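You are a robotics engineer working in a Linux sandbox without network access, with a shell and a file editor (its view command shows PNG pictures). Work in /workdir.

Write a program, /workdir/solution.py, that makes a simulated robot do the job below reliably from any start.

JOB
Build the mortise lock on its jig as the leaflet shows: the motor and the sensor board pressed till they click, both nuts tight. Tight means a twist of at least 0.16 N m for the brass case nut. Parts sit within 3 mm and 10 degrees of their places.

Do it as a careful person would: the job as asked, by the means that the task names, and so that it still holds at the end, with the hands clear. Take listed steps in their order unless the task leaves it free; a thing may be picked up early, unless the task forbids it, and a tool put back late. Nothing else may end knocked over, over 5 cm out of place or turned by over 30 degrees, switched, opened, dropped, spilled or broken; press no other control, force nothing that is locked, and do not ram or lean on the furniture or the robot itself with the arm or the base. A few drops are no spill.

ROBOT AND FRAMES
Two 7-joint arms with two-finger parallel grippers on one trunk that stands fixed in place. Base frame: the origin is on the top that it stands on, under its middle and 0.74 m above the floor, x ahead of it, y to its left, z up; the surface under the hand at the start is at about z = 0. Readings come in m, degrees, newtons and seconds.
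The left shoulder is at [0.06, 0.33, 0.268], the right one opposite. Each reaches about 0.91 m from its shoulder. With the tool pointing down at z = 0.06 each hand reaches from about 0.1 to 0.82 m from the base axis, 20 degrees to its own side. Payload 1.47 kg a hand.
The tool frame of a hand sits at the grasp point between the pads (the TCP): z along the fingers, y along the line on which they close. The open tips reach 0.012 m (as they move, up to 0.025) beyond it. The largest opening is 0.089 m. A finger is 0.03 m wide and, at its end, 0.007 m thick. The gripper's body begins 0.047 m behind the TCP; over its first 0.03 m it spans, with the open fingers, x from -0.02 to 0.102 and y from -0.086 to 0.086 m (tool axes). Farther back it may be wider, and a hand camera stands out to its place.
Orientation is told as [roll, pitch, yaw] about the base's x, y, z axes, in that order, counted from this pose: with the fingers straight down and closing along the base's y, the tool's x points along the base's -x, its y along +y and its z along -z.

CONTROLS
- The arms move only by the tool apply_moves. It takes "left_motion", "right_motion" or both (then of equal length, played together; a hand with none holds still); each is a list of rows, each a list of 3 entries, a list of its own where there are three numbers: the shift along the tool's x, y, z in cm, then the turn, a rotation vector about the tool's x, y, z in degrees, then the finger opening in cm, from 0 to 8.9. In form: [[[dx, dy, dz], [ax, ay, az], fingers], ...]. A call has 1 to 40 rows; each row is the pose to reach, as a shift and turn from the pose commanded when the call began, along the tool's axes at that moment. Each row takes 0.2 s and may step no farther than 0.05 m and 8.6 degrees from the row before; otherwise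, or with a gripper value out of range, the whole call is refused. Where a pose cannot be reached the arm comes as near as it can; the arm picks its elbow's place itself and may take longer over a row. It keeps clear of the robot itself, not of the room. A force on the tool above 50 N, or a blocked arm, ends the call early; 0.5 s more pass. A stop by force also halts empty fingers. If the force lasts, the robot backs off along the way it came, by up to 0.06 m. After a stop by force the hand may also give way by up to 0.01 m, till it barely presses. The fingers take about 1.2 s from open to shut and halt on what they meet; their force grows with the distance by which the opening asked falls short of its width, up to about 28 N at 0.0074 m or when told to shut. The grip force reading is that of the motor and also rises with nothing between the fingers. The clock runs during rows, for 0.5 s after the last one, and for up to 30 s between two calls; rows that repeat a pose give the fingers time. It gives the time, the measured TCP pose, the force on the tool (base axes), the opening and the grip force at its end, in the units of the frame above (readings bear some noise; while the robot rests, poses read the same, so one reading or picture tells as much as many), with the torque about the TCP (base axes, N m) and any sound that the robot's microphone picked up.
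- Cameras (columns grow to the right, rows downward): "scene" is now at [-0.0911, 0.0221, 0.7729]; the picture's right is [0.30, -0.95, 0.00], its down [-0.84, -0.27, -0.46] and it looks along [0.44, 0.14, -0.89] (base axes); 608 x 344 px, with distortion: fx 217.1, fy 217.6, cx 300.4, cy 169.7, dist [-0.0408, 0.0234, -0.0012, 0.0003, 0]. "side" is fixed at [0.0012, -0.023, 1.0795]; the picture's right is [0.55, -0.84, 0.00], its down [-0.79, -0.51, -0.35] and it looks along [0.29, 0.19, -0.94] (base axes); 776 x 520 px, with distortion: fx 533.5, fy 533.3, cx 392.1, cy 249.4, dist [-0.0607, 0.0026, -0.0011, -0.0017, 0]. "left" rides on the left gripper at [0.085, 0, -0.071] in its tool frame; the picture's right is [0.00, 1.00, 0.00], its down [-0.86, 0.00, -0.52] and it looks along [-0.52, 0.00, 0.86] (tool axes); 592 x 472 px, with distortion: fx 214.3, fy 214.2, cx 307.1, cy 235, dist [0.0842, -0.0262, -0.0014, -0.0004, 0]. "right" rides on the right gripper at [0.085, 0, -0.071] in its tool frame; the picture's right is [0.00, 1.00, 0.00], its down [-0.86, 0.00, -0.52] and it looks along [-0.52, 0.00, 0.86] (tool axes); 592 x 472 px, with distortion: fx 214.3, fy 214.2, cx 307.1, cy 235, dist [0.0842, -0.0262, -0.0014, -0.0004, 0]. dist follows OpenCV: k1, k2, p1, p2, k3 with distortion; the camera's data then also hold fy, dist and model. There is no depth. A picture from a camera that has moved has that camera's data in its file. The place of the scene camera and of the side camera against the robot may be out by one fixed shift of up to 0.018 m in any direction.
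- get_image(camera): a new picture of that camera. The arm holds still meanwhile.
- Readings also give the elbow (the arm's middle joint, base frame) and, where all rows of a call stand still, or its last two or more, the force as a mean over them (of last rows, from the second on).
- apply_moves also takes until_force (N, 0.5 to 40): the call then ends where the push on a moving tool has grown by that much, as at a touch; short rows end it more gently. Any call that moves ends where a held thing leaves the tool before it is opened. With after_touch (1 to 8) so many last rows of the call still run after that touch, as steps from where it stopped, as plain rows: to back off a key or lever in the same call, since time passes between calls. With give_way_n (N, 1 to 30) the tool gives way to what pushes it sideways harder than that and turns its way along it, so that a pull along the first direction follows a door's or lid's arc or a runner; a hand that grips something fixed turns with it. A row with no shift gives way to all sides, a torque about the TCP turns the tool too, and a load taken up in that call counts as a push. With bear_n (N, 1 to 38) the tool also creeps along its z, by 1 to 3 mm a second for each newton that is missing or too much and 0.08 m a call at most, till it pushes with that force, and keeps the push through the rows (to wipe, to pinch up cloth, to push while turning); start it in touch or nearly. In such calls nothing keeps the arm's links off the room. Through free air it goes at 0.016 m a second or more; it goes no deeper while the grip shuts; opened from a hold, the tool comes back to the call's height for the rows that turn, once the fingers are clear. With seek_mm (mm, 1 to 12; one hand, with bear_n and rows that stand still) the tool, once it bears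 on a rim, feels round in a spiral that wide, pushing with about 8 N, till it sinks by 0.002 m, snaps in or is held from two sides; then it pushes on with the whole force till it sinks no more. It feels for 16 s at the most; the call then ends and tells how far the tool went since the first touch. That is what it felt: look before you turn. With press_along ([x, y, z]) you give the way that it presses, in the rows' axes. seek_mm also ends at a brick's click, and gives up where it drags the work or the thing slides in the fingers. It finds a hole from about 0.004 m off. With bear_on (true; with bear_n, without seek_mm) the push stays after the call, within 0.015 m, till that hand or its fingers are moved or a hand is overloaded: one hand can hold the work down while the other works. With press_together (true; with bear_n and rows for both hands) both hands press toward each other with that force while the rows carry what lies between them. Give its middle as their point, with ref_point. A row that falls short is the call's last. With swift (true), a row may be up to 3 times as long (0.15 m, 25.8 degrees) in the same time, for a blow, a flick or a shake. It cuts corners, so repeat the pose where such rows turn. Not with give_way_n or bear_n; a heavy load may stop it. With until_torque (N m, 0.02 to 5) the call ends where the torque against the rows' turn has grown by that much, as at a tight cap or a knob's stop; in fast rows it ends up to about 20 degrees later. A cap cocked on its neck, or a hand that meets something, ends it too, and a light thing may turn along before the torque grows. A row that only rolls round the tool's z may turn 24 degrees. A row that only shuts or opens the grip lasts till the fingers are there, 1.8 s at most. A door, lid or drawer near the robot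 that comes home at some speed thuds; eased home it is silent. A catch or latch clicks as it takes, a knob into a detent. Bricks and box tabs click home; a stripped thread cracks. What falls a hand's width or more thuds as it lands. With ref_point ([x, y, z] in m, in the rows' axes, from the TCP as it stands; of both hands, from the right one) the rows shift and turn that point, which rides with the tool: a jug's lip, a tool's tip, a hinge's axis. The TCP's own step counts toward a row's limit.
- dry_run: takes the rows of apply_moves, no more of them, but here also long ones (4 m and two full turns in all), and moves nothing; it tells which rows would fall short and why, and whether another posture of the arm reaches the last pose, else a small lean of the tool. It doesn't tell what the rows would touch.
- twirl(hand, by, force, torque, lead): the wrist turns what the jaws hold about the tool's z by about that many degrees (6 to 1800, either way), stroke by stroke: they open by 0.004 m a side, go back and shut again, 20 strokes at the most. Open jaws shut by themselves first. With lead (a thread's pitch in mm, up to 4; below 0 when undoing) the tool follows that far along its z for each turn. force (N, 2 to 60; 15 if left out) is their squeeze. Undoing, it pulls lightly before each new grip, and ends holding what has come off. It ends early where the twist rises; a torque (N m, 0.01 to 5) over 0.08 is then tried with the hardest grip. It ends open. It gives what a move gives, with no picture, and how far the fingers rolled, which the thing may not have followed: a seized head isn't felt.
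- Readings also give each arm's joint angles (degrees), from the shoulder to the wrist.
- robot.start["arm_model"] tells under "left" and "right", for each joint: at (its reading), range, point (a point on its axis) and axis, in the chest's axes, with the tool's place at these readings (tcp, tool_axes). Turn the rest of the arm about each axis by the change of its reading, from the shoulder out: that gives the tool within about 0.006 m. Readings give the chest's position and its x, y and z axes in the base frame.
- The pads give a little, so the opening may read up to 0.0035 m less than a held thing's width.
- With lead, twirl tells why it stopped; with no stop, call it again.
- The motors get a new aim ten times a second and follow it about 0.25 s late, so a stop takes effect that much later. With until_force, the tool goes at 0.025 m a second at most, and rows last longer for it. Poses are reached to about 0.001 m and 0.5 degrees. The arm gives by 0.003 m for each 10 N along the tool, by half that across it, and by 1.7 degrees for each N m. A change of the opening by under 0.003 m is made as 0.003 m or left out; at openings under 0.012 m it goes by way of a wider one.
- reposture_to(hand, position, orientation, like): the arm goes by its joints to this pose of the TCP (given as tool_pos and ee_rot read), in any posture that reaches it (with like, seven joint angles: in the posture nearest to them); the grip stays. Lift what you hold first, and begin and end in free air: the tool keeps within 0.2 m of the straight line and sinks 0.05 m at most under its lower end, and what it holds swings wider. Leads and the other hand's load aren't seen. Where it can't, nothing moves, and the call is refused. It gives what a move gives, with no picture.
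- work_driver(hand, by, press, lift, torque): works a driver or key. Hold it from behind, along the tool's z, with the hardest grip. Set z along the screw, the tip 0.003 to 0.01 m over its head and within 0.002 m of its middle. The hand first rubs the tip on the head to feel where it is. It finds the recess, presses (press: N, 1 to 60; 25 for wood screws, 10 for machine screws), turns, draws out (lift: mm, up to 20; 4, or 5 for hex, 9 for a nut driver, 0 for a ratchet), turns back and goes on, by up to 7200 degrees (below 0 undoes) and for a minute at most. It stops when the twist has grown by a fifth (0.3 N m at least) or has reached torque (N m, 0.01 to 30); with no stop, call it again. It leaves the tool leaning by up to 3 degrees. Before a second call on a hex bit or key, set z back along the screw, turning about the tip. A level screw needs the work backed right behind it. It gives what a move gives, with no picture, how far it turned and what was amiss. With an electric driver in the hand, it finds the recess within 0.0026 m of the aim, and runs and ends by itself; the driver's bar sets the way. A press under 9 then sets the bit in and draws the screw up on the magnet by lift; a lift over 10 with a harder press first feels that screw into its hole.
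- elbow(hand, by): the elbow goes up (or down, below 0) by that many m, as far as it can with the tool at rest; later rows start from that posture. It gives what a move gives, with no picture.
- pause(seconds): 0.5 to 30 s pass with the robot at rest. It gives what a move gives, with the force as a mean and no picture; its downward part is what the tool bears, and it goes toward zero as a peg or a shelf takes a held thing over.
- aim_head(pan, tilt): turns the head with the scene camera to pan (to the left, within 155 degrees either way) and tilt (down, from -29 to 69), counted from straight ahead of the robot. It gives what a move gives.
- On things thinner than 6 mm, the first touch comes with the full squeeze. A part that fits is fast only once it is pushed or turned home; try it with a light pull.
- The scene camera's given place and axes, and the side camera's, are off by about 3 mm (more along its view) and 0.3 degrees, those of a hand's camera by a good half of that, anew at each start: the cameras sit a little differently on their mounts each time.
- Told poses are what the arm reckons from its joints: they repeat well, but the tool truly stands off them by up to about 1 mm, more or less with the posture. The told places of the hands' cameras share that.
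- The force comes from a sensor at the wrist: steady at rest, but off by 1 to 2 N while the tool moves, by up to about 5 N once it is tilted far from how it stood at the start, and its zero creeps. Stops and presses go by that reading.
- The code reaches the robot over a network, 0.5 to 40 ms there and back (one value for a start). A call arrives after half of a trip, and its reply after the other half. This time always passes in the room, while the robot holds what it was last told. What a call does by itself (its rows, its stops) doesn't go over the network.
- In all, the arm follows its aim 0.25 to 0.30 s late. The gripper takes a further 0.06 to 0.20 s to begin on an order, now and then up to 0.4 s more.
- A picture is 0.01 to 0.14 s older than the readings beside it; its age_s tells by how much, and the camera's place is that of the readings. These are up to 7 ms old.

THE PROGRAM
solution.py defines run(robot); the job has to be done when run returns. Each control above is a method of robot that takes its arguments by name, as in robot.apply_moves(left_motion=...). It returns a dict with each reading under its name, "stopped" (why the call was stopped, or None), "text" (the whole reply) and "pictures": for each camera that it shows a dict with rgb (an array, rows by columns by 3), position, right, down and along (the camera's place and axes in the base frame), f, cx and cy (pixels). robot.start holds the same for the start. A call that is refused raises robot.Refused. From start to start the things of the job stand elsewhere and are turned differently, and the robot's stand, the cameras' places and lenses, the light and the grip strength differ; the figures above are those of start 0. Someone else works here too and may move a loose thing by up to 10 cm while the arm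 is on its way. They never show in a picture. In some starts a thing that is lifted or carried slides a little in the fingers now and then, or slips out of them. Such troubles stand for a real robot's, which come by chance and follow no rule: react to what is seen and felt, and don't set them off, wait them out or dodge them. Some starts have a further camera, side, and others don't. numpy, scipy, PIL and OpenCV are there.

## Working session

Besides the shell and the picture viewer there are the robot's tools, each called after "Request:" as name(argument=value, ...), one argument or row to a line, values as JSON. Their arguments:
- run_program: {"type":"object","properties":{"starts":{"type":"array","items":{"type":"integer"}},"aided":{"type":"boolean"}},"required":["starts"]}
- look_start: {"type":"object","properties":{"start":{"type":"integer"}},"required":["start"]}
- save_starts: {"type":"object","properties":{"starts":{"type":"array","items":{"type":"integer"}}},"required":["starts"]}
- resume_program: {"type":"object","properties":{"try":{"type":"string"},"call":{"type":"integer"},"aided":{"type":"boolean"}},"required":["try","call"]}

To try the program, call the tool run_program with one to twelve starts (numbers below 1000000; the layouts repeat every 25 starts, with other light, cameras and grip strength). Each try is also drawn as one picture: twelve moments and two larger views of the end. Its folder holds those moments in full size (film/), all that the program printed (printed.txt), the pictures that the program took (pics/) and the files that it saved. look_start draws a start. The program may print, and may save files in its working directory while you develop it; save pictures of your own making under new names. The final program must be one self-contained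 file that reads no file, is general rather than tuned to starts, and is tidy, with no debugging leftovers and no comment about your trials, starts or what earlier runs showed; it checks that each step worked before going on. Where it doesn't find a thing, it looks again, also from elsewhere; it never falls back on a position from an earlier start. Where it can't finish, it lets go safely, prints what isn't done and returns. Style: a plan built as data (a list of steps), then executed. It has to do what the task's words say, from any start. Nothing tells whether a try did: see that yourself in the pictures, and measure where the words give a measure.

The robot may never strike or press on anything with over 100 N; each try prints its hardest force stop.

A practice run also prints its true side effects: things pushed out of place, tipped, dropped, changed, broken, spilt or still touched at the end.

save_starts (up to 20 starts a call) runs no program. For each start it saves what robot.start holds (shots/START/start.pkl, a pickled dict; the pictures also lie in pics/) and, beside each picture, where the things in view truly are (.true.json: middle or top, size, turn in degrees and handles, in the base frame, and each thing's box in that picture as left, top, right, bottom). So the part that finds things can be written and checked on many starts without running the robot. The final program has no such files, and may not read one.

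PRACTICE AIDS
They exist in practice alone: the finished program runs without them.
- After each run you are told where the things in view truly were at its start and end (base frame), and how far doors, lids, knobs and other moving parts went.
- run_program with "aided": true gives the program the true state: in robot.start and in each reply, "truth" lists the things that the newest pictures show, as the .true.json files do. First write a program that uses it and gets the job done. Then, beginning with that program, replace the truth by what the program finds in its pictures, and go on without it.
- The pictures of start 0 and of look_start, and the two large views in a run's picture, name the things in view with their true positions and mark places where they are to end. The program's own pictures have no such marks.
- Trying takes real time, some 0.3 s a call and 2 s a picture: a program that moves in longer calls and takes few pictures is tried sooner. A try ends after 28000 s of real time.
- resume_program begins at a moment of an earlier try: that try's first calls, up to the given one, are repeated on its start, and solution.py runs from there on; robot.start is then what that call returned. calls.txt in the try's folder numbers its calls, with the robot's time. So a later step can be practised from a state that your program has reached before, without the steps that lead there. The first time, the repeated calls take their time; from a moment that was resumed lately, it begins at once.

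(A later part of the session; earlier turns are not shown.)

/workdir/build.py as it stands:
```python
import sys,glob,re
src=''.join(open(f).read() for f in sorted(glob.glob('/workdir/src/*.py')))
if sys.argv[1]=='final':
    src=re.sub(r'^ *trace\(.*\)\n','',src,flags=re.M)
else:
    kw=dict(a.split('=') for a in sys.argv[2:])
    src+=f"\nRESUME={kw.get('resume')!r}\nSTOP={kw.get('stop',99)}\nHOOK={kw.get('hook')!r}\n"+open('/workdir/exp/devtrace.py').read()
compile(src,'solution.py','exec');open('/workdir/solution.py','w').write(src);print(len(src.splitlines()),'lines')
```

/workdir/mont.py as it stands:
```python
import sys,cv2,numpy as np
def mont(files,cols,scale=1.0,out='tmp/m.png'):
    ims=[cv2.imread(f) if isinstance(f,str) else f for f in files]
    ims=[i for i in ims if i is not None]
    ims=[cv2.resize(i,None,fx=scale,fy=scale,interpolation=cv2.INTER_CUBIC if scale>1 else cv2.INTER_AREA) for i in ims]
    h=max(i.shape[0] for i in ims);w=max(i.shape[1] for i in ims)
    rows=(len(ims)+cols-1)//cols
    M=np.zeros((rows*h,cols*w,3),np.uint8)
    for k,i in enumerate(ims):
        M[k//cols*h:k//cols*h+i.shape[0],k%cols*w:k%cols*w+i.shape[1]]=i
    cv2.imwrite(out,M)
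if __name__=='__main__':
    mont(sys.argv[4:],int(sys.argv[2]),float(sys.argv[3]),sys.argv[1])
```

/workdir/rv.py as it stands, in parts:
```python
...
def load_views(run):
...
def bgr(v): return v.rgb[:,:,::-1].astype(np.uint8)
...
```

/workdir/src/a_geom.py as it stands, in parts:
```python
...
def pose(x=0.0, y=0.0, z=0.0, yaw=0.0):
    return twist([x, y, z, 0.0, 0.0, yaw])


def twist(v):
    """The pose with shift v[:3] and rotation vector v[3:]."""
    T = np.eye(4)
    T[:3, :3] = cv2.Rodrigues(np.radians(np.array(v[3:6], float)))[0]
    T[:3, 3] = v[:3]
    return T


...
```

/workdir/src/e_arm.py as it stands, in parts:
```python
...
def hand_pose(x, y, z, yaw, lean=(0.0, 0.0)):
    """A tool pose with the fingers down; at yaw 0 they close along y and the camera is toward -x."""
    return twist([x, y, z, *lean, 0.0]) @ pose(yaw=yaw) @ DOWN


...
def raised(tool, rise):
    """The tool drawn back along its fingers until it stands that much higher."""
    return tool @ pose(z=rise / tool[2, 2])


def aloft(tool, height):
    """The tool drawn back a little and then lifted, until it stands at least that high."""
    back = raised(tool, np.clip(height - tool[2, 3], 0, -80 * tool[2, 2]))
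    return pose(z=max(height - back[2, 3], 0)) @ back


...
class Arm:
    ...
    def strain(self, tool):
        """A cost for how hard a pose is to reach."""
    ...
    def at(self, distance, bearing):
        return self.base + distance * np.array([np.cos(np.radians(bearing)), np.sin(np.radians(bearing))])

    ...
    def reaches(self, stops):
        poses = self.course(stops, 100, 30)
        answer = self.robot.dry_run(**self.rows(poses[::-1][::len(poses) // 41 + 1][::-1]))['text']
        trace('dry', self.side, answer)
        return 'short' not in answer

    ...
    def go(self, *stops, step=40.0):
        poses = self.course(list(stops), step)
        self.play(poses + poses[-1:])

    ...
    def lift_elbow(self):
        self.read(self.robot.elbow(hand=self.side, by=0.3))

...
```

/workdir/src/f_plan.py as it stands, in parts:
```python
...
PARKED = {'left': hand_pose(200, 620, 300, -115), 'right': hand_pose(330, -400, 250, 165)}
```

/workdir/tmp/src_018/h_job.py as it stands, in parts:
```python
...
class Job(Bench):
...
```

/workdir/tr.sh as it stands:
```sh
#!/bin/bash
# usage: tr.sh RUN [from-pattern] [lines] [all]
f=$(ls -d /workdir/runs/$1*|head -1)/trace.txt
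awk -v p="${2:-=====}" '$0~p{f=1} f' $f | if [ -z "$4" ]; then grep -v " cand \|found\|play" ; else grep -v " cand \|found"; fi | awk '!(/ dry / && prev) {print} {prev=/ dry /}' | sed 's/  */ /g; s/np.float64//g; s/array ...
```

```bash
cd /workdir && ls runs && ls runs/018_start3 | head -80 && ls shots && cat dev.py surv.py det2.py | head -120
```

```text
002_start0
003_start0
004_start0
005_start8
006_start1
006_start7
006_start8
006_start9
007_start1
008_start1
009_start1
010_start1
011_start1
012_start1
013_start1
014_start1
015_start1
016_start0
016_start2
016_start3
016_start4
016_start5
016_start6
017_start10
017_start3
017_start4
017_start6
017_start7
017_start8
018_start3
018_start4
018_start6
018_start7
018_start8
calls.txt
film
film.png
fit_01_spring.jpg
fit_02_latch_bolt.jpg
fit_03_latch_bolt.jpg
fit_04_dead_bolt.jpg
fit_05_follower.jpg
fit_06_brass_tumbler.jpg
fit_07_blue_tumbler.jpg
fit_08_copper_tumbler.jpg
fit_09_sensor_board.jpg
fit_10_motor.jpg
fit_11_black_gear.jpg
fit_12_black_gear.jpg
fit_13_white_gear.jpg
fit_14_sleeve.jpg
fit_15_sleeve.jpg
fit_16_cover.jpg
fit_17_nut.jpg
fit_18_nut.jpg
fit_19_nut.jpg
fit_20_bar.jpg
fit_21_bar.jpg
pics
printed.txt
solution.py
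state_0090.pkl
state_0128.pkl
state_0151.pkl
state_0186.pkl
state_0221.pkl
state_0263.pkl
state_0299.pkl
state_0334.pkl
state_0369.pkl
state_0419.pkl
state_0464.pkl
state_0487.pkl
state_0522.pkl
state_0556.pkl
state_0589.pkl
state_0631.pkl
state_0666.pkl
state_0679.pkl
state_0720.pkl
state_0759.pkl
state_0769.pkl
trace.txt
views.pkl
0
1
10
11
2
3
4
5
6
7
8
9
import glob,pickle
for f in sorted(glob.glob('/workdir/src/*.py')): exec(compile(open(f).read(),f,'exec'))
from mont import mont
JIG=SHAPES['jig']
TR=[]
def trace(*a): TR.append(a)
np.set_printoptions(precision=2,suppress=True,linewidth=200)
def draw(view,shape,T,scale=3,pad=25,sites=True,roi=None,size=None):
    C=inv(view.pose)@T
    s=Sites(view,shape,C,2.0,spacing=3.0)
    uv=view.project(apply(C,shape.points))
    x0,y0=np.maximum(uv.min(0)-pad,0).astype(int);x1,y1=np.minimum(uv.max(0)+pad,[view.width,view.height]).astype(int)
    if roi: x0,y0,x1,y1=roi
    if size: scale=size/max(x1-x0,y1-y0,1)
    if x1-x0<2 or y1-y0<2: return np.zeros((10,10,3),np.uint8)
    im=cv2.resize(view.rgb[y0:y1,x0:x1,::-1].astype(np.uint8),None,fx=scale,fy=scale,interpolation=cv2.INTER_CUBIC)
    if sites:
        for p in s.uv:
            q=(p-[x0,y0]+0.5)*scale-0.5
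            cv2.circle(im,(int(q[0]*16),int(q[1]*16)),16,(255,0,255),-1,cv2.LINE_AA,4)
    return im
def static_mask(rgbs):
    sd=np.std(np.array(rgbs,np.float32),0).mean(2); mean=np.mean(rgbs,(0,3))
    m=(np.max(rgbs,(0,3))<95); m[405:]=1
    m=cv2.dilate(cv2.morphologyEx(m.astype(np.uint8),cv2.MORPH_CLOSE,np.ones((25,25))),np.ones((9,9)))
    return (1-m).astype(np.uint8)
def model_fit(build,params,views,T0,poseprior,fixed=(),sig=1.5,iters=(5,3,2,2,2),perview=(0.15,0.05),verbose=True):
    """joint fit of model parameters, object pose and small per-view corrections"""
    names=[k for k in params if k not in fixed];P=dict(params);T=T0.copy();nv=len(views);D=np.zeros((nv,6));Tt=np.zeros(6)
    for width in iters:
        shape=Shape(build(P));n=len(names)+6+6*nv
        dV=[(np.concatenate([p.points for p in build({**P,k:P[k]+0.02})])-shape.points) for k in names]
        Js=[];S=[]
        for vi,v in enumerate(views):
            C=twist(D[vi])@inv(v.pose)@T
            s=Sites(v,shape,C,width);S.append(s);J=np.zeros((len(s.t),n))
            for k,dv in enumerate(dV):
                dp=dv[shape.i[s.edge]]*(1-s.t[:,None])+dv[shape.j[s.edge]]*s.t[:,None]
                if np.any(dp): J[:,k]=((v.project(apply(C,s.points+dp))-s.uv)*s.normal).sum(1)/0.02
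            for k,d in enumerate(0.02*np.eye(6)):
                J[:,len(names)+k]=s.shift(C@twist(d))/0.02
                J[:,len(names)+6+6*vi+k]=s.shift(twist(d)@C)/0.02
            Js.append(J)
        J=np.concatenate(Js);off=np.concatenate([s.offset for s in S]);st=np.concatenate([s.strength for s in S]);ln=np.concatenate([s.length for s in S])
        prior=np.r_[[sig]*len(names),np.maximum(poseprior,1e-3),([perview[0]]*3+[perview[1]]*3)*nv]
        cur=np.r_[[P[k]-params[k] for k in names],Tt,D.ravel()];x=np.zeros(n)
        for sigma in np.geomspace(width/2,0.55,8):
            miss=off-(J@x)[:,None];like=st*np.exp(-0.5*(miss/sigma)**2);share=like/(like.sum(1,keepdims=True)+0.25);w=ln/5/sigma**2
            H=(J.T*w*share.sum(1))@J+np.diag(prior**-2.)
            x=x+np.linalg.solve(H,J.T@(w*(share*miss).sum(1))-(x+cur)/prior**2)
        for k,nm in enumerate(names):P[nm]+=x[k]
        T=T@twist(x[len(names):len(names)+6]);Tt+=x[len(names):len(names)+6];D+=x[len(names)+6:].reshape(nv,6)
    sd=np.sqrt(np.diag(np.linalg.inv(H)))
    match=(st*np.exp(-0.5*(miss/0.7)**2)).max(1)@ln/ln.sum()
    if verbose:
        print('match',round(match,3),'pose',untwist(T))
        print(', '.join(f'{k}={P[k]:.2f}'+(f'(±{sd[i]:.1f})' if sd[i]>0.12 else '') for i,k in enumerate(names)))
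    return P,T,D
from dev import *
mask=np.load('tmp/mask.npy')
NAME={'brass latch bolt':'latch bolt','red bolt spring':'spring','bronze follower':'follower','steel dead bolt':'dead bolt','brass tumbler plate':'brass tumbler','blue tumbler plate':'blue tumbler','copper tumbler plate':'copper tumbler','large white gear':'white gear','small black gear':'black gear','yellow spacer sleeve':'sleeve','mortise case cover':'cover','square handle bar':'bar','brass case nut':'nut','worm drive motor':'motor','bolt sensor board':'sensor board'}
def tpose(t):
    n=NAME[t['name']];c=np.array(t['centre'])*1000;sh=SHAPES[n];mid=(sh.points.min(0)+sh.points.max(0))/2
    return n,pose(c[0],c[1],t['foot_top_z'][0]*1000,t['yaw'])@pose(-mid[0],-mid[1])
def load_run(k,run='006'):
    L=pickle.load(open(f'runs/{run}_start{k}/log.pkl','rb'));V=[];tr={}
    for c in L:
        v=View(c);v.tag=c['tag'];v.side=c['side'];v.tool=c['T']
        if c['side'] in('left','right'):v.free=mask
        V.append(v)
        for t in c['truth']:
            if t['name'] in NAME: tr[(t['name'],tuple(t['centre']))]=tpose(t)
    for side in ('right','left'):
        vs=[v for v in V if v.side==side and v.tag=='jig']
        fs=[fit_pose(JIG,vs,pose(304+dx,170+dy,15,-90),[5,5,2,0,0,1],10) for dx in (-8,0,8) for dy in (-16,-8,0,8,16)]
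        J=max(fs,key=lambda f:f.match).pose;J[2,3]=15
        f=fit_edges(JIG,vs,lambda x:[twist(x[6:])@inv(v.told)@J@twist(x[:6]) for v in vs],[3,3,.01,.05,.05,1,2,2,2,.25,.25,.25],8)
        f=fit_edges(JIG,vs,lambda x:[twist(x[6:])@inv(v.told)@J@twist(x[:6]) for v in vs],[3,3,.01,.05,.05,1,2,2,2,.25,.25,.25],4,start=f.x)
        J=J@twist(f.x[:6]);print(k,side,untwist(J),f.x[6:],round(f.match,2))
        for v in V:
            if v.side==side:v.pose=v.told@inv(twist(f.x[6:]))
    return V,list(tr.values()),J
if __name__=='__main__':
    for k in (1,7,8,9):
        V,tr,J=load_run(k)
        pickle.dump(([v.pose for v in V],tr,J),open(f'tmp/surv{k}.pkl','wb'))
from rv import *
import surv,sys
sets=[load_views('007')[1:18]]
for k in (7,8,9):
    V,tr,J=surv.load_run(k);sets.append([v for v in V if v.tag=='survey'])
for H in sets:
    known=[Thing('column',pose=pose(60,330)),Thing('column',pose=pose(60,-330)),Thing('pole',pose=pose())];S=Search(H)
    for th in inventory()[:6]:
        TR.clear();f=S.find(th,known)
        if th.tall: print(th.name,f and untwist(f.pose)[[0,1,5]],' '.join(f'({o[2]:.2f},{o[3]:.2f}'+(')' if f and norm(o[5][:2]-f.pose[:2,3])<15 else '*)') for o in TR))
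        if f: th.pose=f.pose;known.append(th)
```

View /workdir/start0/pics/000_side.png

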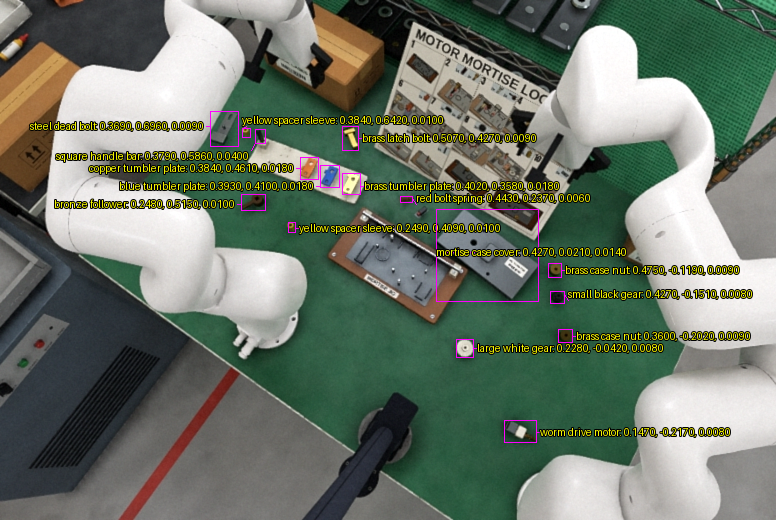

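```bash
cd /workdir && grep -n "SETBACK\|left the tool" runs/*/trace.txt | cut -c1-220 | head -40; echo; W=210 ./tr.sh 016_start5 "===== 6 copper" 50 all
```

```text
runs/010_start1/trace.txt:166:[152 149s] note SETBACK there is no free way for the left hand
runs/010_start1/trace.txt:183:[168 153s] note SETBACK there is no free way for the left hand
runs/010_start1/trace.txt:200:[184 156s] note SETBACK there is no free way for the left hand
runs/010_start1/trace.txt:217:[200 158s] note SETBACK there is no free way for the left hand
runs/010_start1/trace.txt:234:[216 161s] note SETBACK there is no free way for the left hand
runs/012_start1/trace.txt:109:[282 327s] note SETBACK the dead bolt does not go into its seat
runs/012_start1/trace.txt:150:[325 376s] note SETBACK the dead bolt does not go into its seat
runs/012_start1/trace.txt:191:[368 424s] note SETBACK the dead bolt does not go into its seat
runs/012_start1/trace.txt:232:[411 472s] note SETBACK the dead bolt does not go into its seat
runs/012_start1/trace.txt:273:[454 519s] note SETBACK the dead bolt does not go into its seat
runs/013_start1/trace.txt:394:[404 424s] note SETBACK the left arm did not get through: None
runs/013_start1/trace.txt:430:[483 495s] note SETBACK the sensor board is not to be seen
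runs/014_start1/trace.txt:233:[661 700s]   play left 10  stopped in row 5 (left hand): the held thing left the tool; the commanded pose is now the  [291.8  113.4   92.4   65.8    0.41] miss [151.95 -55.55   3.94 -35.49] 
runs/014_start1/trace.txt:234:[661 700s] note SETBACK the nut left the fingers
runs/015_start1/trace.txt:4:[647 686s] note SETBACK the left arm did not get through: None
runs/016_start0/trace.txt:567:[652 750s] note SETBACK the left arm did not get through: None
runs/016_start0/trace.txt:601:[686 762s] note SETBACK there is no free way for the left hand
runs/016_start0/trace.txt:626:[710 765s] note SETBACK there is no free way for the left hand
runs/016_start0/trace.txt:651:[734 768s] note SETBACK there is no free way for the left hand
runs/016_start0/trace.txt:676:[758 772s] note SETBACK there is no free way for the left hand
runs/016_start0/trace.txt:701:[782 775s] note SETBACK there is no free way for the left hand
runs/016_start2/trace.txt:597:[689 852s] note SETBACK the left arm did not get through: None
runs/016_start2/trace.txt:631:[723 862s] note SETBACK there is no free way for the left hand
runs/016_start2/trace.txt:656:[747 866s] note SETBACK there is no free way for the left hand
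runs/016_start2/trace.txt:681:[771 870s] note SETBACK there is no free way for the left hand
runs/016_start2/trace.txt:706:[795 873s] note SETBACK there is no free way for the left hand
runs/016_start2/trace.txt:731:[819 877s] note SETBACK there is no free way for the left hand
runs/016_start3/trace.txt:304:[299 318s] note SETBACK the brass tumbler is not rightly between the fingers
runs/016_start3/trace.txt:327:[321 333s] note SETBACK the brass tumbler is not rightly between the fingers
runs/016_start3/trace.txt:328:[323 335s]   play left 5  stopped in row 3 (left hand): the held thing left the tool; the commanded pose is now the  [409.8 374.6  60.1 175.7   0.1] miss [-0.17 -0.24 12.7  -0.01] F [ 0.1 -0
runs/016_start3/trace.txt:360:<run_path>.Setback: the left arm did not get through: stopped in row 3 (left hand): the held thing left the tool; the commanded pose is now the measured one
runs/016_start4/trace.txt:303:[306 313s] note SETBACK the brass tumbler is not rightly between the fingers
runs/016_start4/trace.txt:317:[320 324s] note SETBACK the brass tumbler is not rightly between the fingers
runs/016_start4/trace.txt:340:[342 340s] note SETBACK the brass tumbler is not rightly between the fingers
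runs/016_start4/trace.txt:355:[356 351s] note SETBACK the brass tumbler is not rightly between the fingers
runs/016_start5/trace.txt:354:[378 393s]   play left 15  stopped in row 6 (left hand): the held thing left the tool; the commanded pose is now the  [ 377.1  296.8   89.7 -179.1    0.5] miss [ 156.24 -129.39  -13.62   -1.
runs/016_start5/trace.txt:355:[378 393s] note SETBACK the copper tumbler left the fingers
runs/016_start5/trace.txt:382:[401 414s] note SETBACK the copper tumbler is not rightly between the fingers
runs/016_start5/trace.txt:400:[415 426s] note SETBACK the copper tumbler is not rightly between the fingers
runs/016_start5/trace.txt:418:[429 437s] note SETBACK the copper tumbler is not rightly between the fingers

[359 377s] ===== 6 copper tumbler 0 cpu 28
[360 377s] way left cost 3.05 open 35.9 [ 417.19 458.45 39.66 -176.95 0. ] [ 284.86 167.68 50.78 -179.93 0.25]
[364 382s] play left 11 [ 352.5 455. 69.1 -177. 0.22] miss [0.22 0. 0.56 0.05] F [ 0.1 0.2 -0.2] w 35.9
[368 384s] play left 3 [ 417.2 457.7 69.1 -177. 0.28] miss [-0.03 0.75 0.56 0.05] F [ 0.2 0.2 -0.6] w 35.9
[369 384s] see copper tumbler m 0.69 c 0.94 [431.4 457.16 16.88 0.08 -87.83] d [-0.1 0.45 0.88 0.08 -0.01 0.07] err [-0.68 -0.69 0.78 -0.83 0. ]
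[370 386s] play left 7 {'until_force': 4.0} [ 417.4 459.3 46.5 -177.7 0.22] miss [ 0.09 -0.52 0.03 -0.13] F [ 0.4 0.6 -0.2] w 35.9
[371 387s] play left 4 {'until_force': 4.0} [ 417.6 457.8 40.7 -177.7 0.28] miss [ 0.24 0.99 -0.17 -0.13] F [ 0.2 0.6 -0.4] w 35.9
[372 388s] gripped 26.5 of 25.9 [ 0.3 0.7 -0.3] 28.4
[373 388s] held m 0.68 n 354 [ 0.18 0.56 0.05 -0.01 -0.02 -0.58] err [-0.58 -0.65 0.64 0.88 0. ]
[374 390s] play left 3 [ 417.5 458.3 48.3 -177.7 0.42] miss [ 0.08 0.19 0.28 -0.09] F [ 0.2 0.3 -0.5] w 26.5
[375 391s] play left 3 [ 417.2 459.1 70.6 -178.2 0.1] miss [-0.19 -0.62 -0.02 0.41] F [ 0.3 0.6 -0.8] w 26.5
[378 393s] play left 15 stopped in row 6 (left hand): the held thing left the tool; the commanded pose is now the [ 377.1 296.8 89.7 -179.1 0.5] miss [ 156.24 -129.39 -13.62 -1.41] F [ 0. 0.6 -0.4] w 0.0
[378 393s] note SETBACK the copper tumbler left the fingers
[380 395s] play left 5 [ 377. 296.8 119.8 -179.1 0.5] miss [ 0.06 -0.21 -0.1 -0. ] F [-0.1 0.3 -0.2] w 3.9
[380 395s] ===== 6 copper tumbler 1 cpu 29
[382 398s] play left 9 [391.4 294.6 219.6 123.9 0.14] miss [ 0.06 -0.06 0.4 0. ] F [ 0.5 0.6 -0.2] w 3.9
[386 402s] play left 14 [ 391.3 294.5 219.8 -135.9 0.1] miss [-0.1 0.07 0.2 -0.2 ] F [ 0.3 0.5 -0.3] w 3.9
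[389 403s] way left cost 2.91 open 35.9 [384.42 359.27 39.66 175.93 0. ] [ 284.86 167.68 50.78 -179.93 0.25]
[393 406s] play left 8 [318.7 363.6 69.7 176. 0.22] miss [-0.87 0.35 -0.04 -0.07] F [ 0.4 0.5 -0.6] w 35.9
[397 409s] play left 3 [384.4 359.1 69.4 176. 0.22] miss [-0.01 0.17 0.26 -0.07] F [ 0.1 0.6 -0.6] w 35.9
[398 409s] see copper tumbler m 0.39 c 0.73 [398.15 355.48 15.7 0.02 -91.39] d [-0.01 -0. -0.3 0. -0.02 -0.01] err [-1.8 -1.37 6.6 2.61 23. ]
[399 411s] play left 8 {'until_force': 4.0} [383.9 358.3 45.4 178.3 0.22] miss [-0.32 -0.32 -0.04 0.31] F [ 0.3 0.7 -0.6] w 35.9
[400 413s] play left 5 {'until_force': 4.0} [384.2 358.3 39.9 178.8 0.32] miss [-0.02 -0.33 -0.54 -0.19] F [ 0.3 0.5 -0.5] w 35.9
[401 414s] gripped 0.0 of 25.9 [ 0.3 0.7 -0.3] 22.7
[401 414s] note SETBACK the copper tumbler is not rightly between the fingers
[403 417s] play left 5 [383.7 358.1 69.8 178.8 0.32] miss [-0.46 -0.03 -0.28 -0.13] F [ 0.1 0.5 -0.7] w 3.9
[403 417s] ===== 6 copper tumbler 2 cpu 30
[404 417s] way left cost 2.91 open 35.9 [384.21 357.97 39.36 178.61 0. ] [ 284.86 167.68 50.78 -179.93 0.25]
[408 419s] play left 3 [319.8 359.6 68.8 178.8 0.1] miss [ 0.57 -0.05 0.55 -0.19] F [ 0.5 0.7 -0.6] w 35.9
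[411 421s] play left 3 [384.5 357.3 69.5 178.7 0.2] miss [ 0.31 0.68 -0.14 -0.09] F [-0.1 0.7 -0.1] w 35.9
[412 421s] see copper tumbler m 0.39 c 0.74 [398.38 355.64 15.74 0.03 -92.1 ] d [-0.02 0.05 -0.26 -0.01 0.03 -0.08] err [-1.55 -1.21 6.64 1.9 23. ]
[413 423s] play left 7 {'until_force': 4.0} [384.4 357.8 45.4 177.7 0.2] miss [-0.05 0.51 0. 0.2 ] F [ 0.4 0. -0.3] w 35.9
[414 424s] play left 5 {'until_force': 4.0} [384.3 358.7 39.2 177.7 0.22] miss [-0.18 -0.39 0.2 0.2 ] F [ 0.4 0.5 -0.4] w 35.9
[415 426s] gripped 0.0 of 25.9 [ 0.1 0.5 -0.5] 22.7
[415 426s] note SETBACK the copper tumbler is not rightly between the fingers
[417 428s] play left 5 [384.2 359. 69. 177.7 0. ] miss [-0.27 -0.55 0.34 0.14] F [ 0.3 0.7 -0.5] w 3.9
[417 428s] ===== 6 copper tumbler 3 cpu 30
[418 428s] way left cost 2.91 open 35.9 [384.46 358.3 39.4 177.9 0. ] [ 284.86 167.68 50.78 -179.93 0.25]
[422 431s] play left 3 [319.6 360.7 69.6 177.7 0.1] miss [ 0.08 -0.04 -0.19 0.2 ] F [ 0.2 0.5 -0.5] w 35.9
[425 432s] play left 3 [384.6 357.7 68.8 177.7 0. ] miss [0.15 0.57 0.6 0.2 ] F [ 0.5 0.1 -0.4] w 35.9
[426 432s] see copper tumbler m 0.38 c 0.74 [398.61 355.56 15.72 0.01 -91.62] d [-0. 0.01 -0.28 0. 0.01 -0.03] err [-1.33 -1.3 6.62 2.38 23. ]
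[427 435s] play left 7 {'until_force': 4.0} [384.6 358.3 45.3 178.4 0. ] miss [-0.08 -0.2 0.08 -0.02] F [-0.1 0.7 -0.2] w 35.9
[428 436s] play left 4 {'until_force': 4.0} [384.5 358.3 39.5 178.4 0. ] miss [-0.18 -0.19 -0.12 -0.02] F [ 0.4 0.6 -0.6] w 35.9
[429 437s] gripped 0.0 of 25.9 [ 0.4 0.9 -0.7] 22.4
[429 437s] note SETBACK the copper tumbler is not rightly between the fingers
[431 440s] play left 5 [384.3 358.1 69.8 178.4 0. ] miss [-0.32 0.07 -0.39 -0.01] F [ 0.2 0.6 -0.3] w 3.9
[431 440s] ===== 6 copper tumbler 4 cpu 31
[432 440s] way left cost 2.91 open 35.9 [384.67 358.1 39.38 178.38 0. ] [ 284.86 167.68 50.78 -179.93 0.25]
[436 443s] play left 3 [319.9 359.9 69. 178.5 0.1] miss [ 0.2 0.02 0.37 -0.12] F [ 0.2 0.6 -0.6] w 35.9
[439 444s] play left 3 [385. 357.9 69.5 178.4 0. ] miss [ 0.33 0.18 -0.12 -0.02] F [-0.1 0.7 0. ] w 35.9
```

```bash
cd /workdir && cat slides.py; for r in 018_start3 018_start4 018_start6 018_start7 018_start8; do echo $r; python slides.py $r | head -12; done; cat runs/016_start5/printed.txt | head -20
```

```text
import sys,re,glob
for d in sorted(glob.glob(f'/workdir/runs/{sys.argv[1]}*')):
    prev=None;name=''
    for l in open(d+'/trace.txt'):
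        if '=====' in l: name=' '.join(l.split('=====')[1].split()[1:-2]);prev=None
        if 'held m' not in l: continue
        m=re.search(r'm ([\d.]+).*?\[(.*?)\](?: err \[(.*?)\])?',l[l.index('held'):])
        e=[float(x) for x in m.group(3).split()] if m.group(3) else None
        x=[float(v) for v in m.group(2).split()]
        if prev is not None and (max(abs(v) for v in x)>1.5 or float(m.group(1))<0.75*prev[0] or (e and prev[1] and (abs(e[2]-prev[1][2])>1.9 or (e[4]>1 and 'spring' not in name)))): print(d[-7:],name,prev,'->',' '.join(l.split()))
        prev=(float(m.group(1)),e)
018_start3
018_start4
018_start6
_start6 bar 0 (0.38, [0.19, -0.59, -0.51, 179.71, 0.0]) -> [747 1019s] held m 0.82 n 66 [ 0.04 0.06 0.11 -0.01 -1.59 0.02] err [ -0.25 0.29 -0.32 179.79 0. ]
018_start7
_start7 follower 0 (0.5, [0.14, 0.11, -0.53, -1.36, 2.0]) -> [314 328s] held m 0.60 n 257 [-0.56 0.16 -0.42 0.02 0.39 -0.28] err [ 0.57 0.44 -0.32 -0.57 2. ]
018_start8
_start8 dead bolt 0 (0.69, [0.1, -1.84, -0.8, 0.41, 0.0]) -> [191 199s] held m 0.51 n 676 [ 1.06 -0.1 0.25 0.01 -1.32 0.05] err [-0.5 -0.74 1.14 -0.14 4. ]
Traceback (most recent call last):
  File "solution.py", line 1575, in run
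    del PLAN[STOP:]; _run(robot)
                     ~~~~^^^^^^^
  File "solution.py", line 1475, in run
    job.build(step)
    ~~~~~~~~~^^^^^^
  File "solution.py", line 1468, in build
    raise Setback(f'the {part.name} is not fitted')
<run_path>.Setback: the copper tumbler is not fitted
```

```bash
cd /workdir && for r in 018_start6 018_start7; do W=170 ./tr.sh $r "===== 2 dead" 34 | grep -v "dry\|extra"; done; grep -h "check follower\|check dead\|check latch\|check spring" runs/018*/trace.txt | sed 's/  */ /g' | cut -c1-150
```

```text
[181 192s] ===== 2 dead bolt 0 cpu 17
[185 199s] way left cost 2.67 open 43.8 [248.22 455.69 30.43 137.83 0. ] [335.36 165.94 45.59 179.98 0.25]
[194 206s] see dead bolt m 0.69 c 0.97 [ 227.05 474.84 -0.98 0.37 -132.41] d [ 0.01 -0.69 -0.98 -0.37 0.01 -0.03] err [-0.91 -0.2 -1.23 -0.41 0. ]
[197 211s] gripped 33.8 of 33.8 [0.2 0. 1.3] 27.5
[198 211s] held m 0.58 n 419 [-0.17 0.27 -0.1 -0.01 -0.18 -0.03] err [-1.11 0.86 -1.09 -0.27 0. ]
[208 218s] jig m 0.64 [303.79 169.55 14.96 -0.13 -0.02 -90.06]
[208 218s] held m 0.70 n 421 [-0.1 0.05 0.01 -0.01 -0.27 0.08] err [-0.94 -0.27 -0.23 -0.16 0. ]
[209 225s] lowered True [ 0.24 -0.24 -0.53 -0.18 0.08 0. ] [-0.2 -0.2 -0.3]
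[219 232s] jig m 0.63 [303.91 169.62 15.22 -0.19 0.06 -90.06]
[219 232s] check dead bolt m 0.69 [ 0.3 0.35 -0.05 -0.41 0.66 -0.43] err [-0.61 -0.78 -0.09 -0.49 0. ]
[219 232s] ===== 3 follower 0 cpu 17
[220 232s] way left cost 2.30 open 34.4 [ 205.05 277.2 34.57 -144.03 15. ] [ 205.05 277.2 64.57 -144.03 15. ]
[228 238s] see follower m 0.62 c 0.97 [ 209.48 280.64 -0.01 0.12 -114.08] d [ 0.01 -0.03 -0.01 -0.12 -0.02 0.04] err [-0.05 -0.16 -0.62 -0.08 0. ]
[231 244s] gripped 24.7 of 24.442882642682065 [ 0.7 -0.3 0.9] 28.2
[232 244s] held m 0.59 n 365 [-0.44 0.06 -0.01 0. 0.03 0.1 ] err [-0.12 -0.78 -0.47 -0.19 0. ]
[239 253s] note laid [ 175.79 112.1 0.13 0.23 0.11 -158.02]
[242 256s] ===== 3 follower 1 cpu 21
[243 256s] way left cost 1.75 open 34.4 [ 173.01 110.97 31.91 -158.02 0. ] [303.03 202.67 47.08 -90.06 0.18]
[252 261s] see follower m 0.59 c 0.98 [ 176.25 111.67 0.39 0.11 -157.74] d [-0.12 -0. 0.39 -0.08 0.07 0.04] err [-0.38 -0.29 -0.19 -0.74 0. ]
[255 266s] gripped 24.7 of 24.4 [-0.2 0.3 0.3] 27.5
[256 266s] held m 0.52 n 305 [ 0.22 0.11 0.05 0. 0.04 -0.45] err [-0.09 -0.5 -0.28 -0.3 0. ]
[266 274s] jig m 0.64 [303.5 169.45 15.03 -0.07 0.18 -90.08]
[266 274s] held m 0.49 n 295 [-0.06 -0.31 0.21 -0.03 0.42 -0.43] err [ 0.29 -0.86 -0.21 0.43 0. ]
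[267 280s] lowered True [ 0.46 0.63 0.15 0.27 -0.01 -0.09] [0.1 0.2 0.5]
[277 287s] jig m 0.65 [303.66 169.32 15.13 -0. 0.15 -90.08]
[277 287s] check follower m 0.53 [ 0.88 -0.45 -0.29 -1.61 -0.54 -0.83] err [-0.26 -1.13 -0.82 0.1 0. ]
[277 287s] ===== 4 brass tumbler 0 cpu 22
[278 287s] way left cost 4.47 open 31.6 [400.14 349.5 39.77 179.94 0. ] [284.2 165.3 42.92 179.92 0.13]
[287 295s] see brass tumbler m 0.70 c 0.98 [414.72 349.8 16.67 0.1 -89.96] d [-0.01 0.1 0.67 0.1 -0.01 -0.1 ] err [-0.28 -0.05 0.57 0.04 0. ]
[290 300s] gripped 22.0 of 21.6 [-0.2 0.3 0.9] 27.8
[291 300s] held m 0.68 n 327 [ 0.02 0.21 0.04 0. 0.01 -0.17] err [-0.26 -0.41 0.53 0.17 0. ]
[301 307s] jig m 0.68 [303.69 169.78 15.03 -0.21 0.06 -90.04]
[301 307s] held m 0.63 n 327 [ 0.06 0.01 0.09 -0.01 1.06 0.11] err [-0.2 -0.06 0.51 0.06 0. ]
[302 313s] lowered False [ 0.39 0.41 1.61 0.25 -0.11 0.1 ] [-0.3 0.1 0.1]
[208 216s] ===== 2 dead bolt 0 cpu 19
[209 216s] way left cost 3.36 open 43.8 [ 435.5 662.4 30.43 -152.08 0. ] [ 336.03 166.06 45.04 -179.96 0.24]
[217 223s] see dead bolt m 0.77 c 0.99 [410.06 649.58 -0.43 0.27 -62.32] d [ 0.01 -0.16 -0.43 -0.27 -0.03 -0.02] err [ 0.09 -0.4 -0.68 -0.32 0. ]
[220 228s] gripped 34.0 of 33.8 [-0.7 -1.3 0.5] 27.2
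[221 228s] held m 0.71 n 426 [-0.2 -0. -0.08 -0. -0.16 -0.19] err [-0.32 -0.22 -0.48 -0.21 0. ]
[231 239s] jig m 0.62 [304.17 170.07 14.84 -0.16 0.24 -90. ]
[231 239s] held m 0.75 n 427 [-0.09 -0.11 -0.09 0.02 -0.24 0.11] err [-1.3 0.01 -0.87 0.08 0. ]
[232 243s] lowered True [ 0.51 1.01 21.13 0.45 0.17 0.18] [-0.3 -0.1 0.4]
[233 244s] lowered True [ 0.72 1.51 21.14 0.45 0.07 0.08] [ 0.1 -1. 0.2]
[235 247s] lowered True [ 0.71 0.91 21.53 0.45 0.17 0.18] [-0.1 0.4 0.3]
[236 249s] lowered True [ 0.46 1.62 21.24 0.65 0.07 0.18] [-0.4 -0.1 0.9]
[238 252s] lowered True [ 0.72 0.5 21.43 0.25 -0.03 0.18] [ 0. -0.5 0.1]
[239 254s] lowered True [ 0.77 1.04 21.48 0.15 -0.03 0.28] [-0.1 0.2 0.9]
[241 257s] lowered True [-1.47 0.9 21.43 0.25 -0.03 -0.22] [0.1 0.1 0.2]
[242 258s] lowered True [-0.87 0.66 21.18 0.55 -0.03 -0.22] [ 0.5 -0.6 0.2]
[244 262s] lowered True [ 0.53 0.27 20.98 0.55 -0.03 -0.22] [0.1 0.2 0. ]
[245 263s] lowered True [ 0.03 -0.03 20.98 0.55 -0.03 -0.22] [ 0.7 -0.2 0.3]
[247 266s] lowered True [-0.07 1.37 20.89 0.55 -0.03 -0.22] [ 0.4 -0.2 -0.1]
[248 268s] lowered True [ 0.42 1.4 21.13 0.25 -0.13 0.28] [-0.2 -0.6 0.7]
[249 269s] note SETBACK the dead bolt does not go into its seat
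[255 276s] note laid [ 202.06 -26.41 -0.86 0.02 0.01 -124.72]
[258 280s] ===== 2 dead bolt 1 cpu 21
[259 280s] way left cost 3.12 open 43.8 [224.66 -42.07 30.43 145.28 0. ] [335.86 166.04 45.12 180. 0.26]
[267 283s] see dead bolt m 0.75 c 0.99 [ 202.58 -27.39 -0.25 0.36 -124.9 ] d [-0.01 -0.12 -0.25 -0.36 0.03 0.03] err [-0.37 -0.43 -0.5 0.1 0. ]
[270 288s] gripped 34.0 of 33.8 [ 0.2 -0.1 0.1] 27.8
[271 288s] held m 0.75 n 417 [-0.34 -0.1 -0.03 0.01 -0.03 0.03] err [-0.9 -0.37 -0.36 0.27 0. ]
[280 294s] jig m 0.63 [304.34 169.88 14.92 -0.07 0.21 -90. ]
[280 294s] held m 0.75 n 417 [ 0.08 0.09 0.24 0.02 -0.16 -0.06] err [ 0.06 -0.58 -0.07 -0.17 0. ]
[281 301s] lowered True [ 0.64 0.01 -0.06 -0.01 -0.26 -0.27] [ 0.3 -0.5 -0.7]
[291 308s] jig m 0.62 [304.34 170. 14.86 -0.08 0.2 -89.99]
[291 308s] check dead bolt m 0.73 [ 0.26 0.61 0.12 -0.51 0.09 -0.37] err [ 0.1 -0.28 -0.29 -0.36 0. ]
[291 308s] ===== 3 follower 0 cpu 21
[292 308s] way left cost 3.89 open 34.4 [ 291.89 321.19 37.41 -123.54 0. ] [303.45 205.94 52.32 90.01 0.19]
[300 314s] see follower m 0.53 c 0.98 [291.63 320.55 0.11 0.23 56.64] d [-0.03 -0.01 0.11 -0.01 0.23 -0.03] err [ 0.3 0.42 -0.44 -0.36 2. ]
[128 141s] check spring m 0.62 [ -0.63 -0.33 0.86 0.07 -0.02 -179.73] err [ -0.82 0.83 0.3 -179.48 0. ]
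[186 201s] check latch bolt m 0.56 [-0.29 0.13 0.84 0.68 -0.07 0.03] err [-0.67 0.57 0.11 0.36 0. ]
[221 235s] check dead bolt m 0.62 [0.13 0.77 0.79 0.09 0.48 0.52] err [-0.26 0.22 0.51 -0.17 0. ]
[263 278s] check follower m 0.47 [ 0.99 0.46 -0.35 1.12 -2.24 0.17] err [-0.29 -0.33 -1.02 -0.65 0. ]
[128 144s] check spring m 0.70 [ -0.74 -0.67 0.37 -0.2 -0.07 179.9 ] err [ -0.47 1.04 0.01 -179.94 0. ]
[163 178s] check latch bolt m 0.61 [-0.11 0.82 1.54 1.41 0.14 0.07] err [0.45 0.64 0.93 0.26 0. ]
[247 260s] check dead bolt m 0.66 [-0.11 0.84 0.74 -0.34 0.72 0.21] err [0.39 0.5 0.41 0.4 0. ]
[284 301s] check follower m 0.55 [-0.09 -0.29 0.71 -1.58 -0.22 -0.24] err [-0.06 0.86 0.37 -0.08 0. ]
[128 141s] check spring m 0.64 [-1.34 -1.04 -0.35 -0.12 -0.7 -0.65] err [-0.37 -0.15 -0.65 -0.72 24. ]
[181 192s] check latch bolt m 0.67 [-0.23 0.07 0.26 -0.01 -0.95 -0.1 ] err [ 0.03 0.27 -0.36 -0.12 0. ]
[219 232s] check dead bolt m 0.69 [ 0.3 0.35 -0.05 -0.41 0.66 -0.43] err [-0.61 -0.78 -0.09 -0.49 0. ]
[277 287s] check follower m 0.53 [ 0.88 -0.45 -0.29 -1.61 -0.54 -0.83] err [-0.26 -1.13 -0.82 0.1 0. ]
[152 164s] check spring m 0.66 [ 1.06 0.37 0.04 0.49 -0.47 179.31] err [ -0.5 0.18 -0.33 179.28 17. ]
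[208 216s] check latch bolt m 0.69 [-0.16 0.23 0.34 0.24 -0.22 -0.19] err [-0.26 0.27 -0.57 -0.15 0. ]
[291 308s] check dead bolt m 0.73 [ 0.26 0.61 0.12 -0.51 0.09 -0.37] err [ 0.1 -0.28 -0.29 -0.36 0. ]
[325 342s] check follower m 0.59 [ 0.39 0.66 -0.05 1.25 -1.21 0.71] err [ 0.57 0.24 -1.1 -0.28 0. ]
[135 142s] check spring m 0.57 [ 0.3 0.34 0.58 0.42 0.05 -1.24] err [ -0.53 -1.38 -0. -1.32 120. ]
[168 173s] check latch bolt m 0.61 [ 0.32 0.51 1.03 0.71 0.08 -0.24] err [-0.85 -1.37 0.4 -0.26 0. ]
[203 214s] check dead bolt m 0.67 [ 0.41 -0.12 -0.46 1.46 -0.44 -0.61] err [-0.81 -1.31 -0.83 -0.7 0. ]
[270 290s] check follower m 0.57 [-0.68 -1.17 -0.93 -2.38 0.71 1.23] err [-1.33 0.52 -1.37 -0.95 0. ]
```

```bash
cd /workdir && cat > tmp/v1.py <<'E'
from rv import *
V=load_views('016_start5')
ids=[v.index for v in V[1:] if v.m['step']=='copper tumbler'][:8]
print(ids)
ims=[bgr(V[i])[:400] for i in ids[3:7]]
cv2.imwrite('tmp/a.jpg',np.vstack([np.hstack(ims[:2]),np.hstack(ims[2:])]),[1,90])
E
PYTHONPATH=. python tmp/v1.py
```

```text
Traceback (most recent call last):
  File "/workdir/tmp/v1.py", line 1, in <module>
    from rv import *
  File "/workdir/rv.py", line 1, in <module>
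    from dev import *
  File "/workdir/dev.py", line 2, in <module>
    for f in sorted(glob.glob('/workdir/src/*.py')): exec(compile(open(f).read(),f,'exec'))
                                                     ~~~~^^^^^^^^^^^^^^^^^^^^^^^^^^^^^^^^^^
  File "/workdir/src/a_geom.py", line 5, in <module>
    import cv2
ModuleNotFoundError: No module named 'cv2'
```

View /workdir/tmp/a.jpg

```text
The path /workdir/tmp/a.jpg does not exist. Please provide a valid path.
```

```bash
cd /workdir && echo $PYTHONPATH; cat > py.sh <<'E'
#!/bin/bash
cd /workdir && PYTHONPATH=$PYTHONPATH:/workdir exec python "$@"
E
chmod +x py.sh; ./py.sh tmp/v1.py; grep -A32 "^\[231 239s\] held" runs/018_start7/trace.txt | sed 's/  */ /g' | cut -c1-200
```

```text
[72, 73, 74, 75, 76, 77, 78, 79]
[231 239s] held m 0.75 n 427 [-0.09 -0.11 -0.09 0.02 -0.24 0.11] err [-1.3 0.01 -0.87 0.08 0. ]
[232 243s] play left 30 {'until_force': 5} stopped in row 17 (left hand): the force on the tool changed by as much as was asked; the [ 336.6 165.4 67.2 -179.9 0.63] miss [ 1.17 0.57 -23.22 -0.18] F [-
[232 243s] lowered True [ 0.51 1.01 21.13 0.45 0.17 0.18] [-0.3 -0.1 0.4]
[233 244s] play left 16 {'until_force': 10} stopped in row 5 (left hand): the force on the tool changed by as much as was asked; the c [ 337.1 165.2 67.2 -180. 0.61] miss [ 1.67 0.77 -23.21 -0.08] F [
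[233 244s] lowered True [ 0.72 1.51 21.14 0.45 0.07 0.08] [ 0.1 -1. 0.2]
[234 245s] play left 2 [ 335.8 165.3 70.8 -179.9 0.63] miss [ 0.13 0.65 -0.06 -0.18] F [ 0.2 -0.4 -1.5] w 34.0
[235 247s] play left 21 {'until_force': 5} stopped in row 8 (left hand): the force on the tool changed by as much as was asked; the c [ 336.5 165.2 67.6 -179.9 0.63] miss [ 1.07 0.77 -23.62 -0.18] F [
[235 247s] lowered True [ 0.71 0.91 21.53 0.45 0.17 0.18] [-0.1 0.4 0.3]
[236 249s] play left 16 {'until_force': 10} stopped in row 5 (left hand): the force on the tool changed by as much as was asked; the c [ 337.1 165.5 67.4 -179.9 0.81] miss [ 1.67 0.47 -23.41 -0.18] F 
[236 249s] lowered True [ 0.46 1.62 21.24 0.65 0.07 0.18] [-0.4 -0.1 0.9]
[237 250s] play left 2 [ 336.7 165.6 70.8 -179.9 0.32] miss [ 1.03 0.34 -0.06 -0.18] F [ 0.1 -0.5 -1.4] w 34.0
[238 252s] play left 22 {'until_force': 5} stopped in row 9 (left hand): the force on the tool changed by as much as was asked; the c [ 336.2 165.3 67.4 -179.9 0.4] miss [ 0.77 -0.13 -23.42 -0.18] F [
[238 252s] lowered True [ 0.72 0.5 21.43 0.25 -0.03 0.18] [ 0. -0.5 0.1]
[239 254s] play left 16 {'until_force': 10} stopped in row 5 (left hand): the force on the tool changed by as much as was asked; the c [ 336.8 165.3 67.4 -179.8 0.3] miss [ 1.37 -0.13 -23.42 -0.28] F 
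[239 254s] lowered True [ 0.77 1.04 21.48 0.15 -0.03 0.28] [-0.1 0.2 0.9]
[240 255s] play left 2 [ 335.5 164.6 71.2 -179.9 0.32] miss [-0.17 0.55 -0.47 -0.18] F [ 0.1 -0.4 -1.3] w 34.0
[241 257s] play left 22 {'until_force': 5} stopped in row 9 (left hand): the force on the tool changed by as much as was asked; the c [336.6 167.3 67.4 179.7 0.4] miss [ 1.16 -0.53 -23.42 0.22] F [0.1
[241 257s] lowered True [-1.47 0.9 21.43 0.25 -0.03 -0.22] [0.1 0.1 0.2]
[242 258s] play left 16 {'until_force': 10} stopped in row 5 (left hand): the force on the tool changed by as much as was asked; the c [336.2 166.7 67.3 179.7 0.7] miss [ 0.76 0.07 -23.32 0.22] F [ 0.
[242 258s] lowered True [-0.87 0.66 21.18 0.55 -0.03 -0.22] [ 0.5 -0.6 0.2]
[243 259s] play left 2 [335.7 166.7 70.7 179.7 0.6] miss [0.03 0.05 0.04 0.22] F [-0.1 -0.2 -1.5] w 34.0
[244 262s] play left 22 {'until_force': 5} stopped in row 9 (left hand): the force on the tool changed by as much as was asked; the c [335.8 165.3 67.1 179.7 0.7] miss [ 1.16 0.67 -23.11 0.22] F [0.1 
[244 262s] lowered True [ 0.53 0.27 20.98 0.55 -0.03 -0.22] [0.1 0.2 0. ]
[245 263s] play left 16 {'until_force': 10} stopped in row 5 (left hand): the force on the tool changed by as much as was asked; the c [335.5 165.8 67.1 179.7 0.7] miss [ 0.86 0.17 -23.12 0.22] F [ 0.
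[245 263s] lowered True [ 0.03 -0.03 20.98 0.55 -0.03 -0.22] [ 0.7 -0.2 0.3]
[246 264s] play left 2 [335.3 166.2 70.5 179.7 0.6] miss [ 0.43 -0.25 0.24 0.22] F [ 0.4 -0.2 -1.6] w 34.0
[247 266s] play left 21 {'until_force': 5} stopped in row 8 (left hand): the force on the tool changed by as much as was asked; the c [336.9 165.9 67. 179.7 0.7] miss [ 0.66 0.07 -23.02 0.22] F [ 0.4 
[247 266s] lowered True [-0.07 1.37 20.89 0.55 -0.03 -0.22] [ 0.4 -0.2 -0.1]
[248 268s] play left 16 {'until_force': 10} stopped in row 4 (left hand): the force on the tool changed by as much as was asked; the c [ 337.1 165.7 67.1 -179.8 0.41] miss [ 0.86 0.27 -23.12 -0.28] F 
[248 268s] lowered True [ 0.42 1.4 21.13 0.25 -0.13 0.28] [-0.2 -0.6 0.7]
[249 269s] play left 2 [ 336.9 165.6 71.1 -179.8 0.45] miss [ 0.43 0.35 -0.37 -0.28] F [ 0.1 0. -1.4] w 34.0
[249 269s] note SETBACK the dead bolt does not go into its seat
[250 270s] play left 5 [ 336.8 166.1 101.6 -179.8 0.45] miss [ 0.42 -0.22 -0.76 -0.2 ] F [ 0.1 -0.3 -1.5] w 34.0
```

View /workdir/tmp/a.jpg

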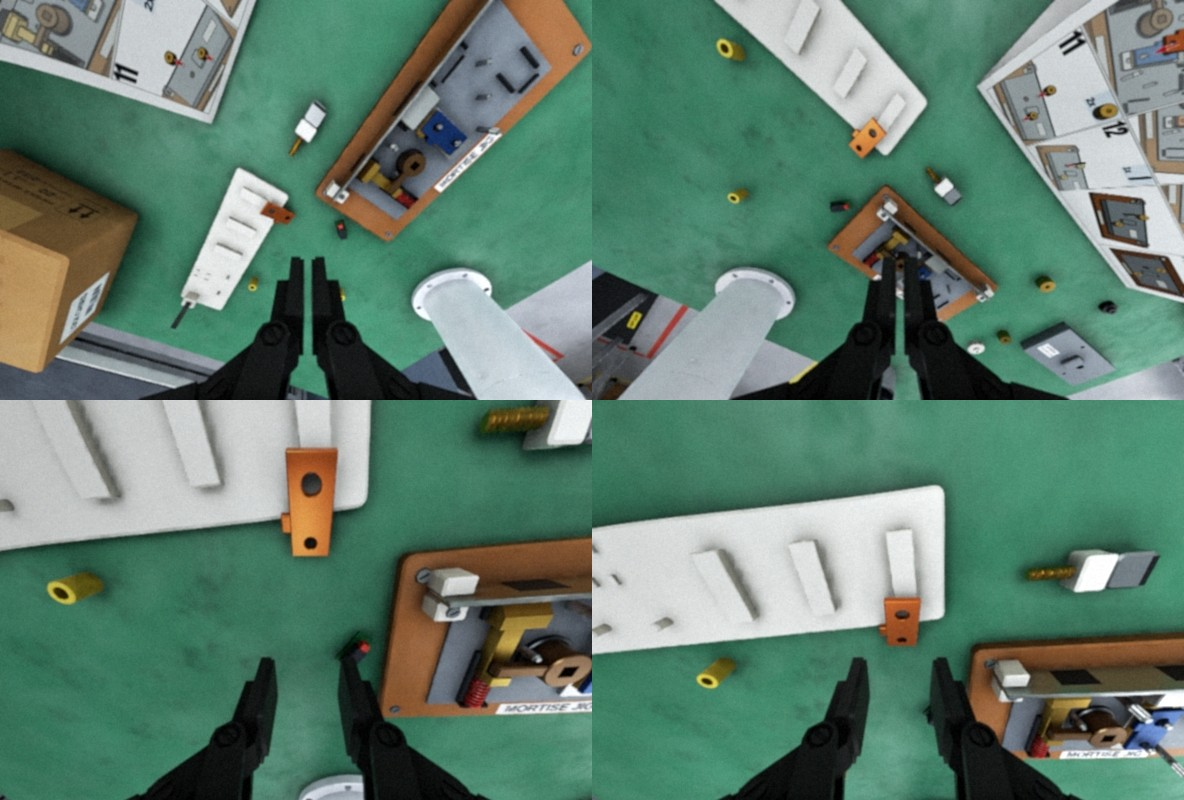

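```bash
cd /workdir && cat > exp/lean.py <<'E'
def _run(robot):
    job=Job(robot);arm=job.arms[0]
    job.arms[1].go(pose(z=20)@job.arms[1].aim);job.arms[1].go(PARKED['left'])
    arm.go(hand_pose(*arm.at(380,20),150,200));arm.lift_elbow()
    print({k:[j['range'] for j in v['joints']] if 'joints' in v else v for k,v in robot.start['arm_model'].items() if k=='right'})
    for lean in (60,45,30,-30,-40):
        for d in (250,350,450,550,650):
            row=''
            for w in (20,60,100,140,180,220,260,300,340):
                T=hand_pose(*arm.at(d,20),0,20+w)@twist([0,0,0,0,lean,0])
                if T[2,0]*lean<0: T=hand_pose(*arm.at(d,20),0,20+w)@twist([0,0,0,0,-lean,0])
                T=pose(z=28)@T
                row+=' %s%4.1f'%('+' if arm.reaches([aloft(T,110),raised(T,30),T]) else '-',min(arm.strain(T),99))
            print(lean,d,row)
E
mkdir -p tmp/src_mid && cp src/*.py tmp/src_mid/ && python build.py dev hook=/workdir/exp/lean.py
```

```text
1733 lines
```

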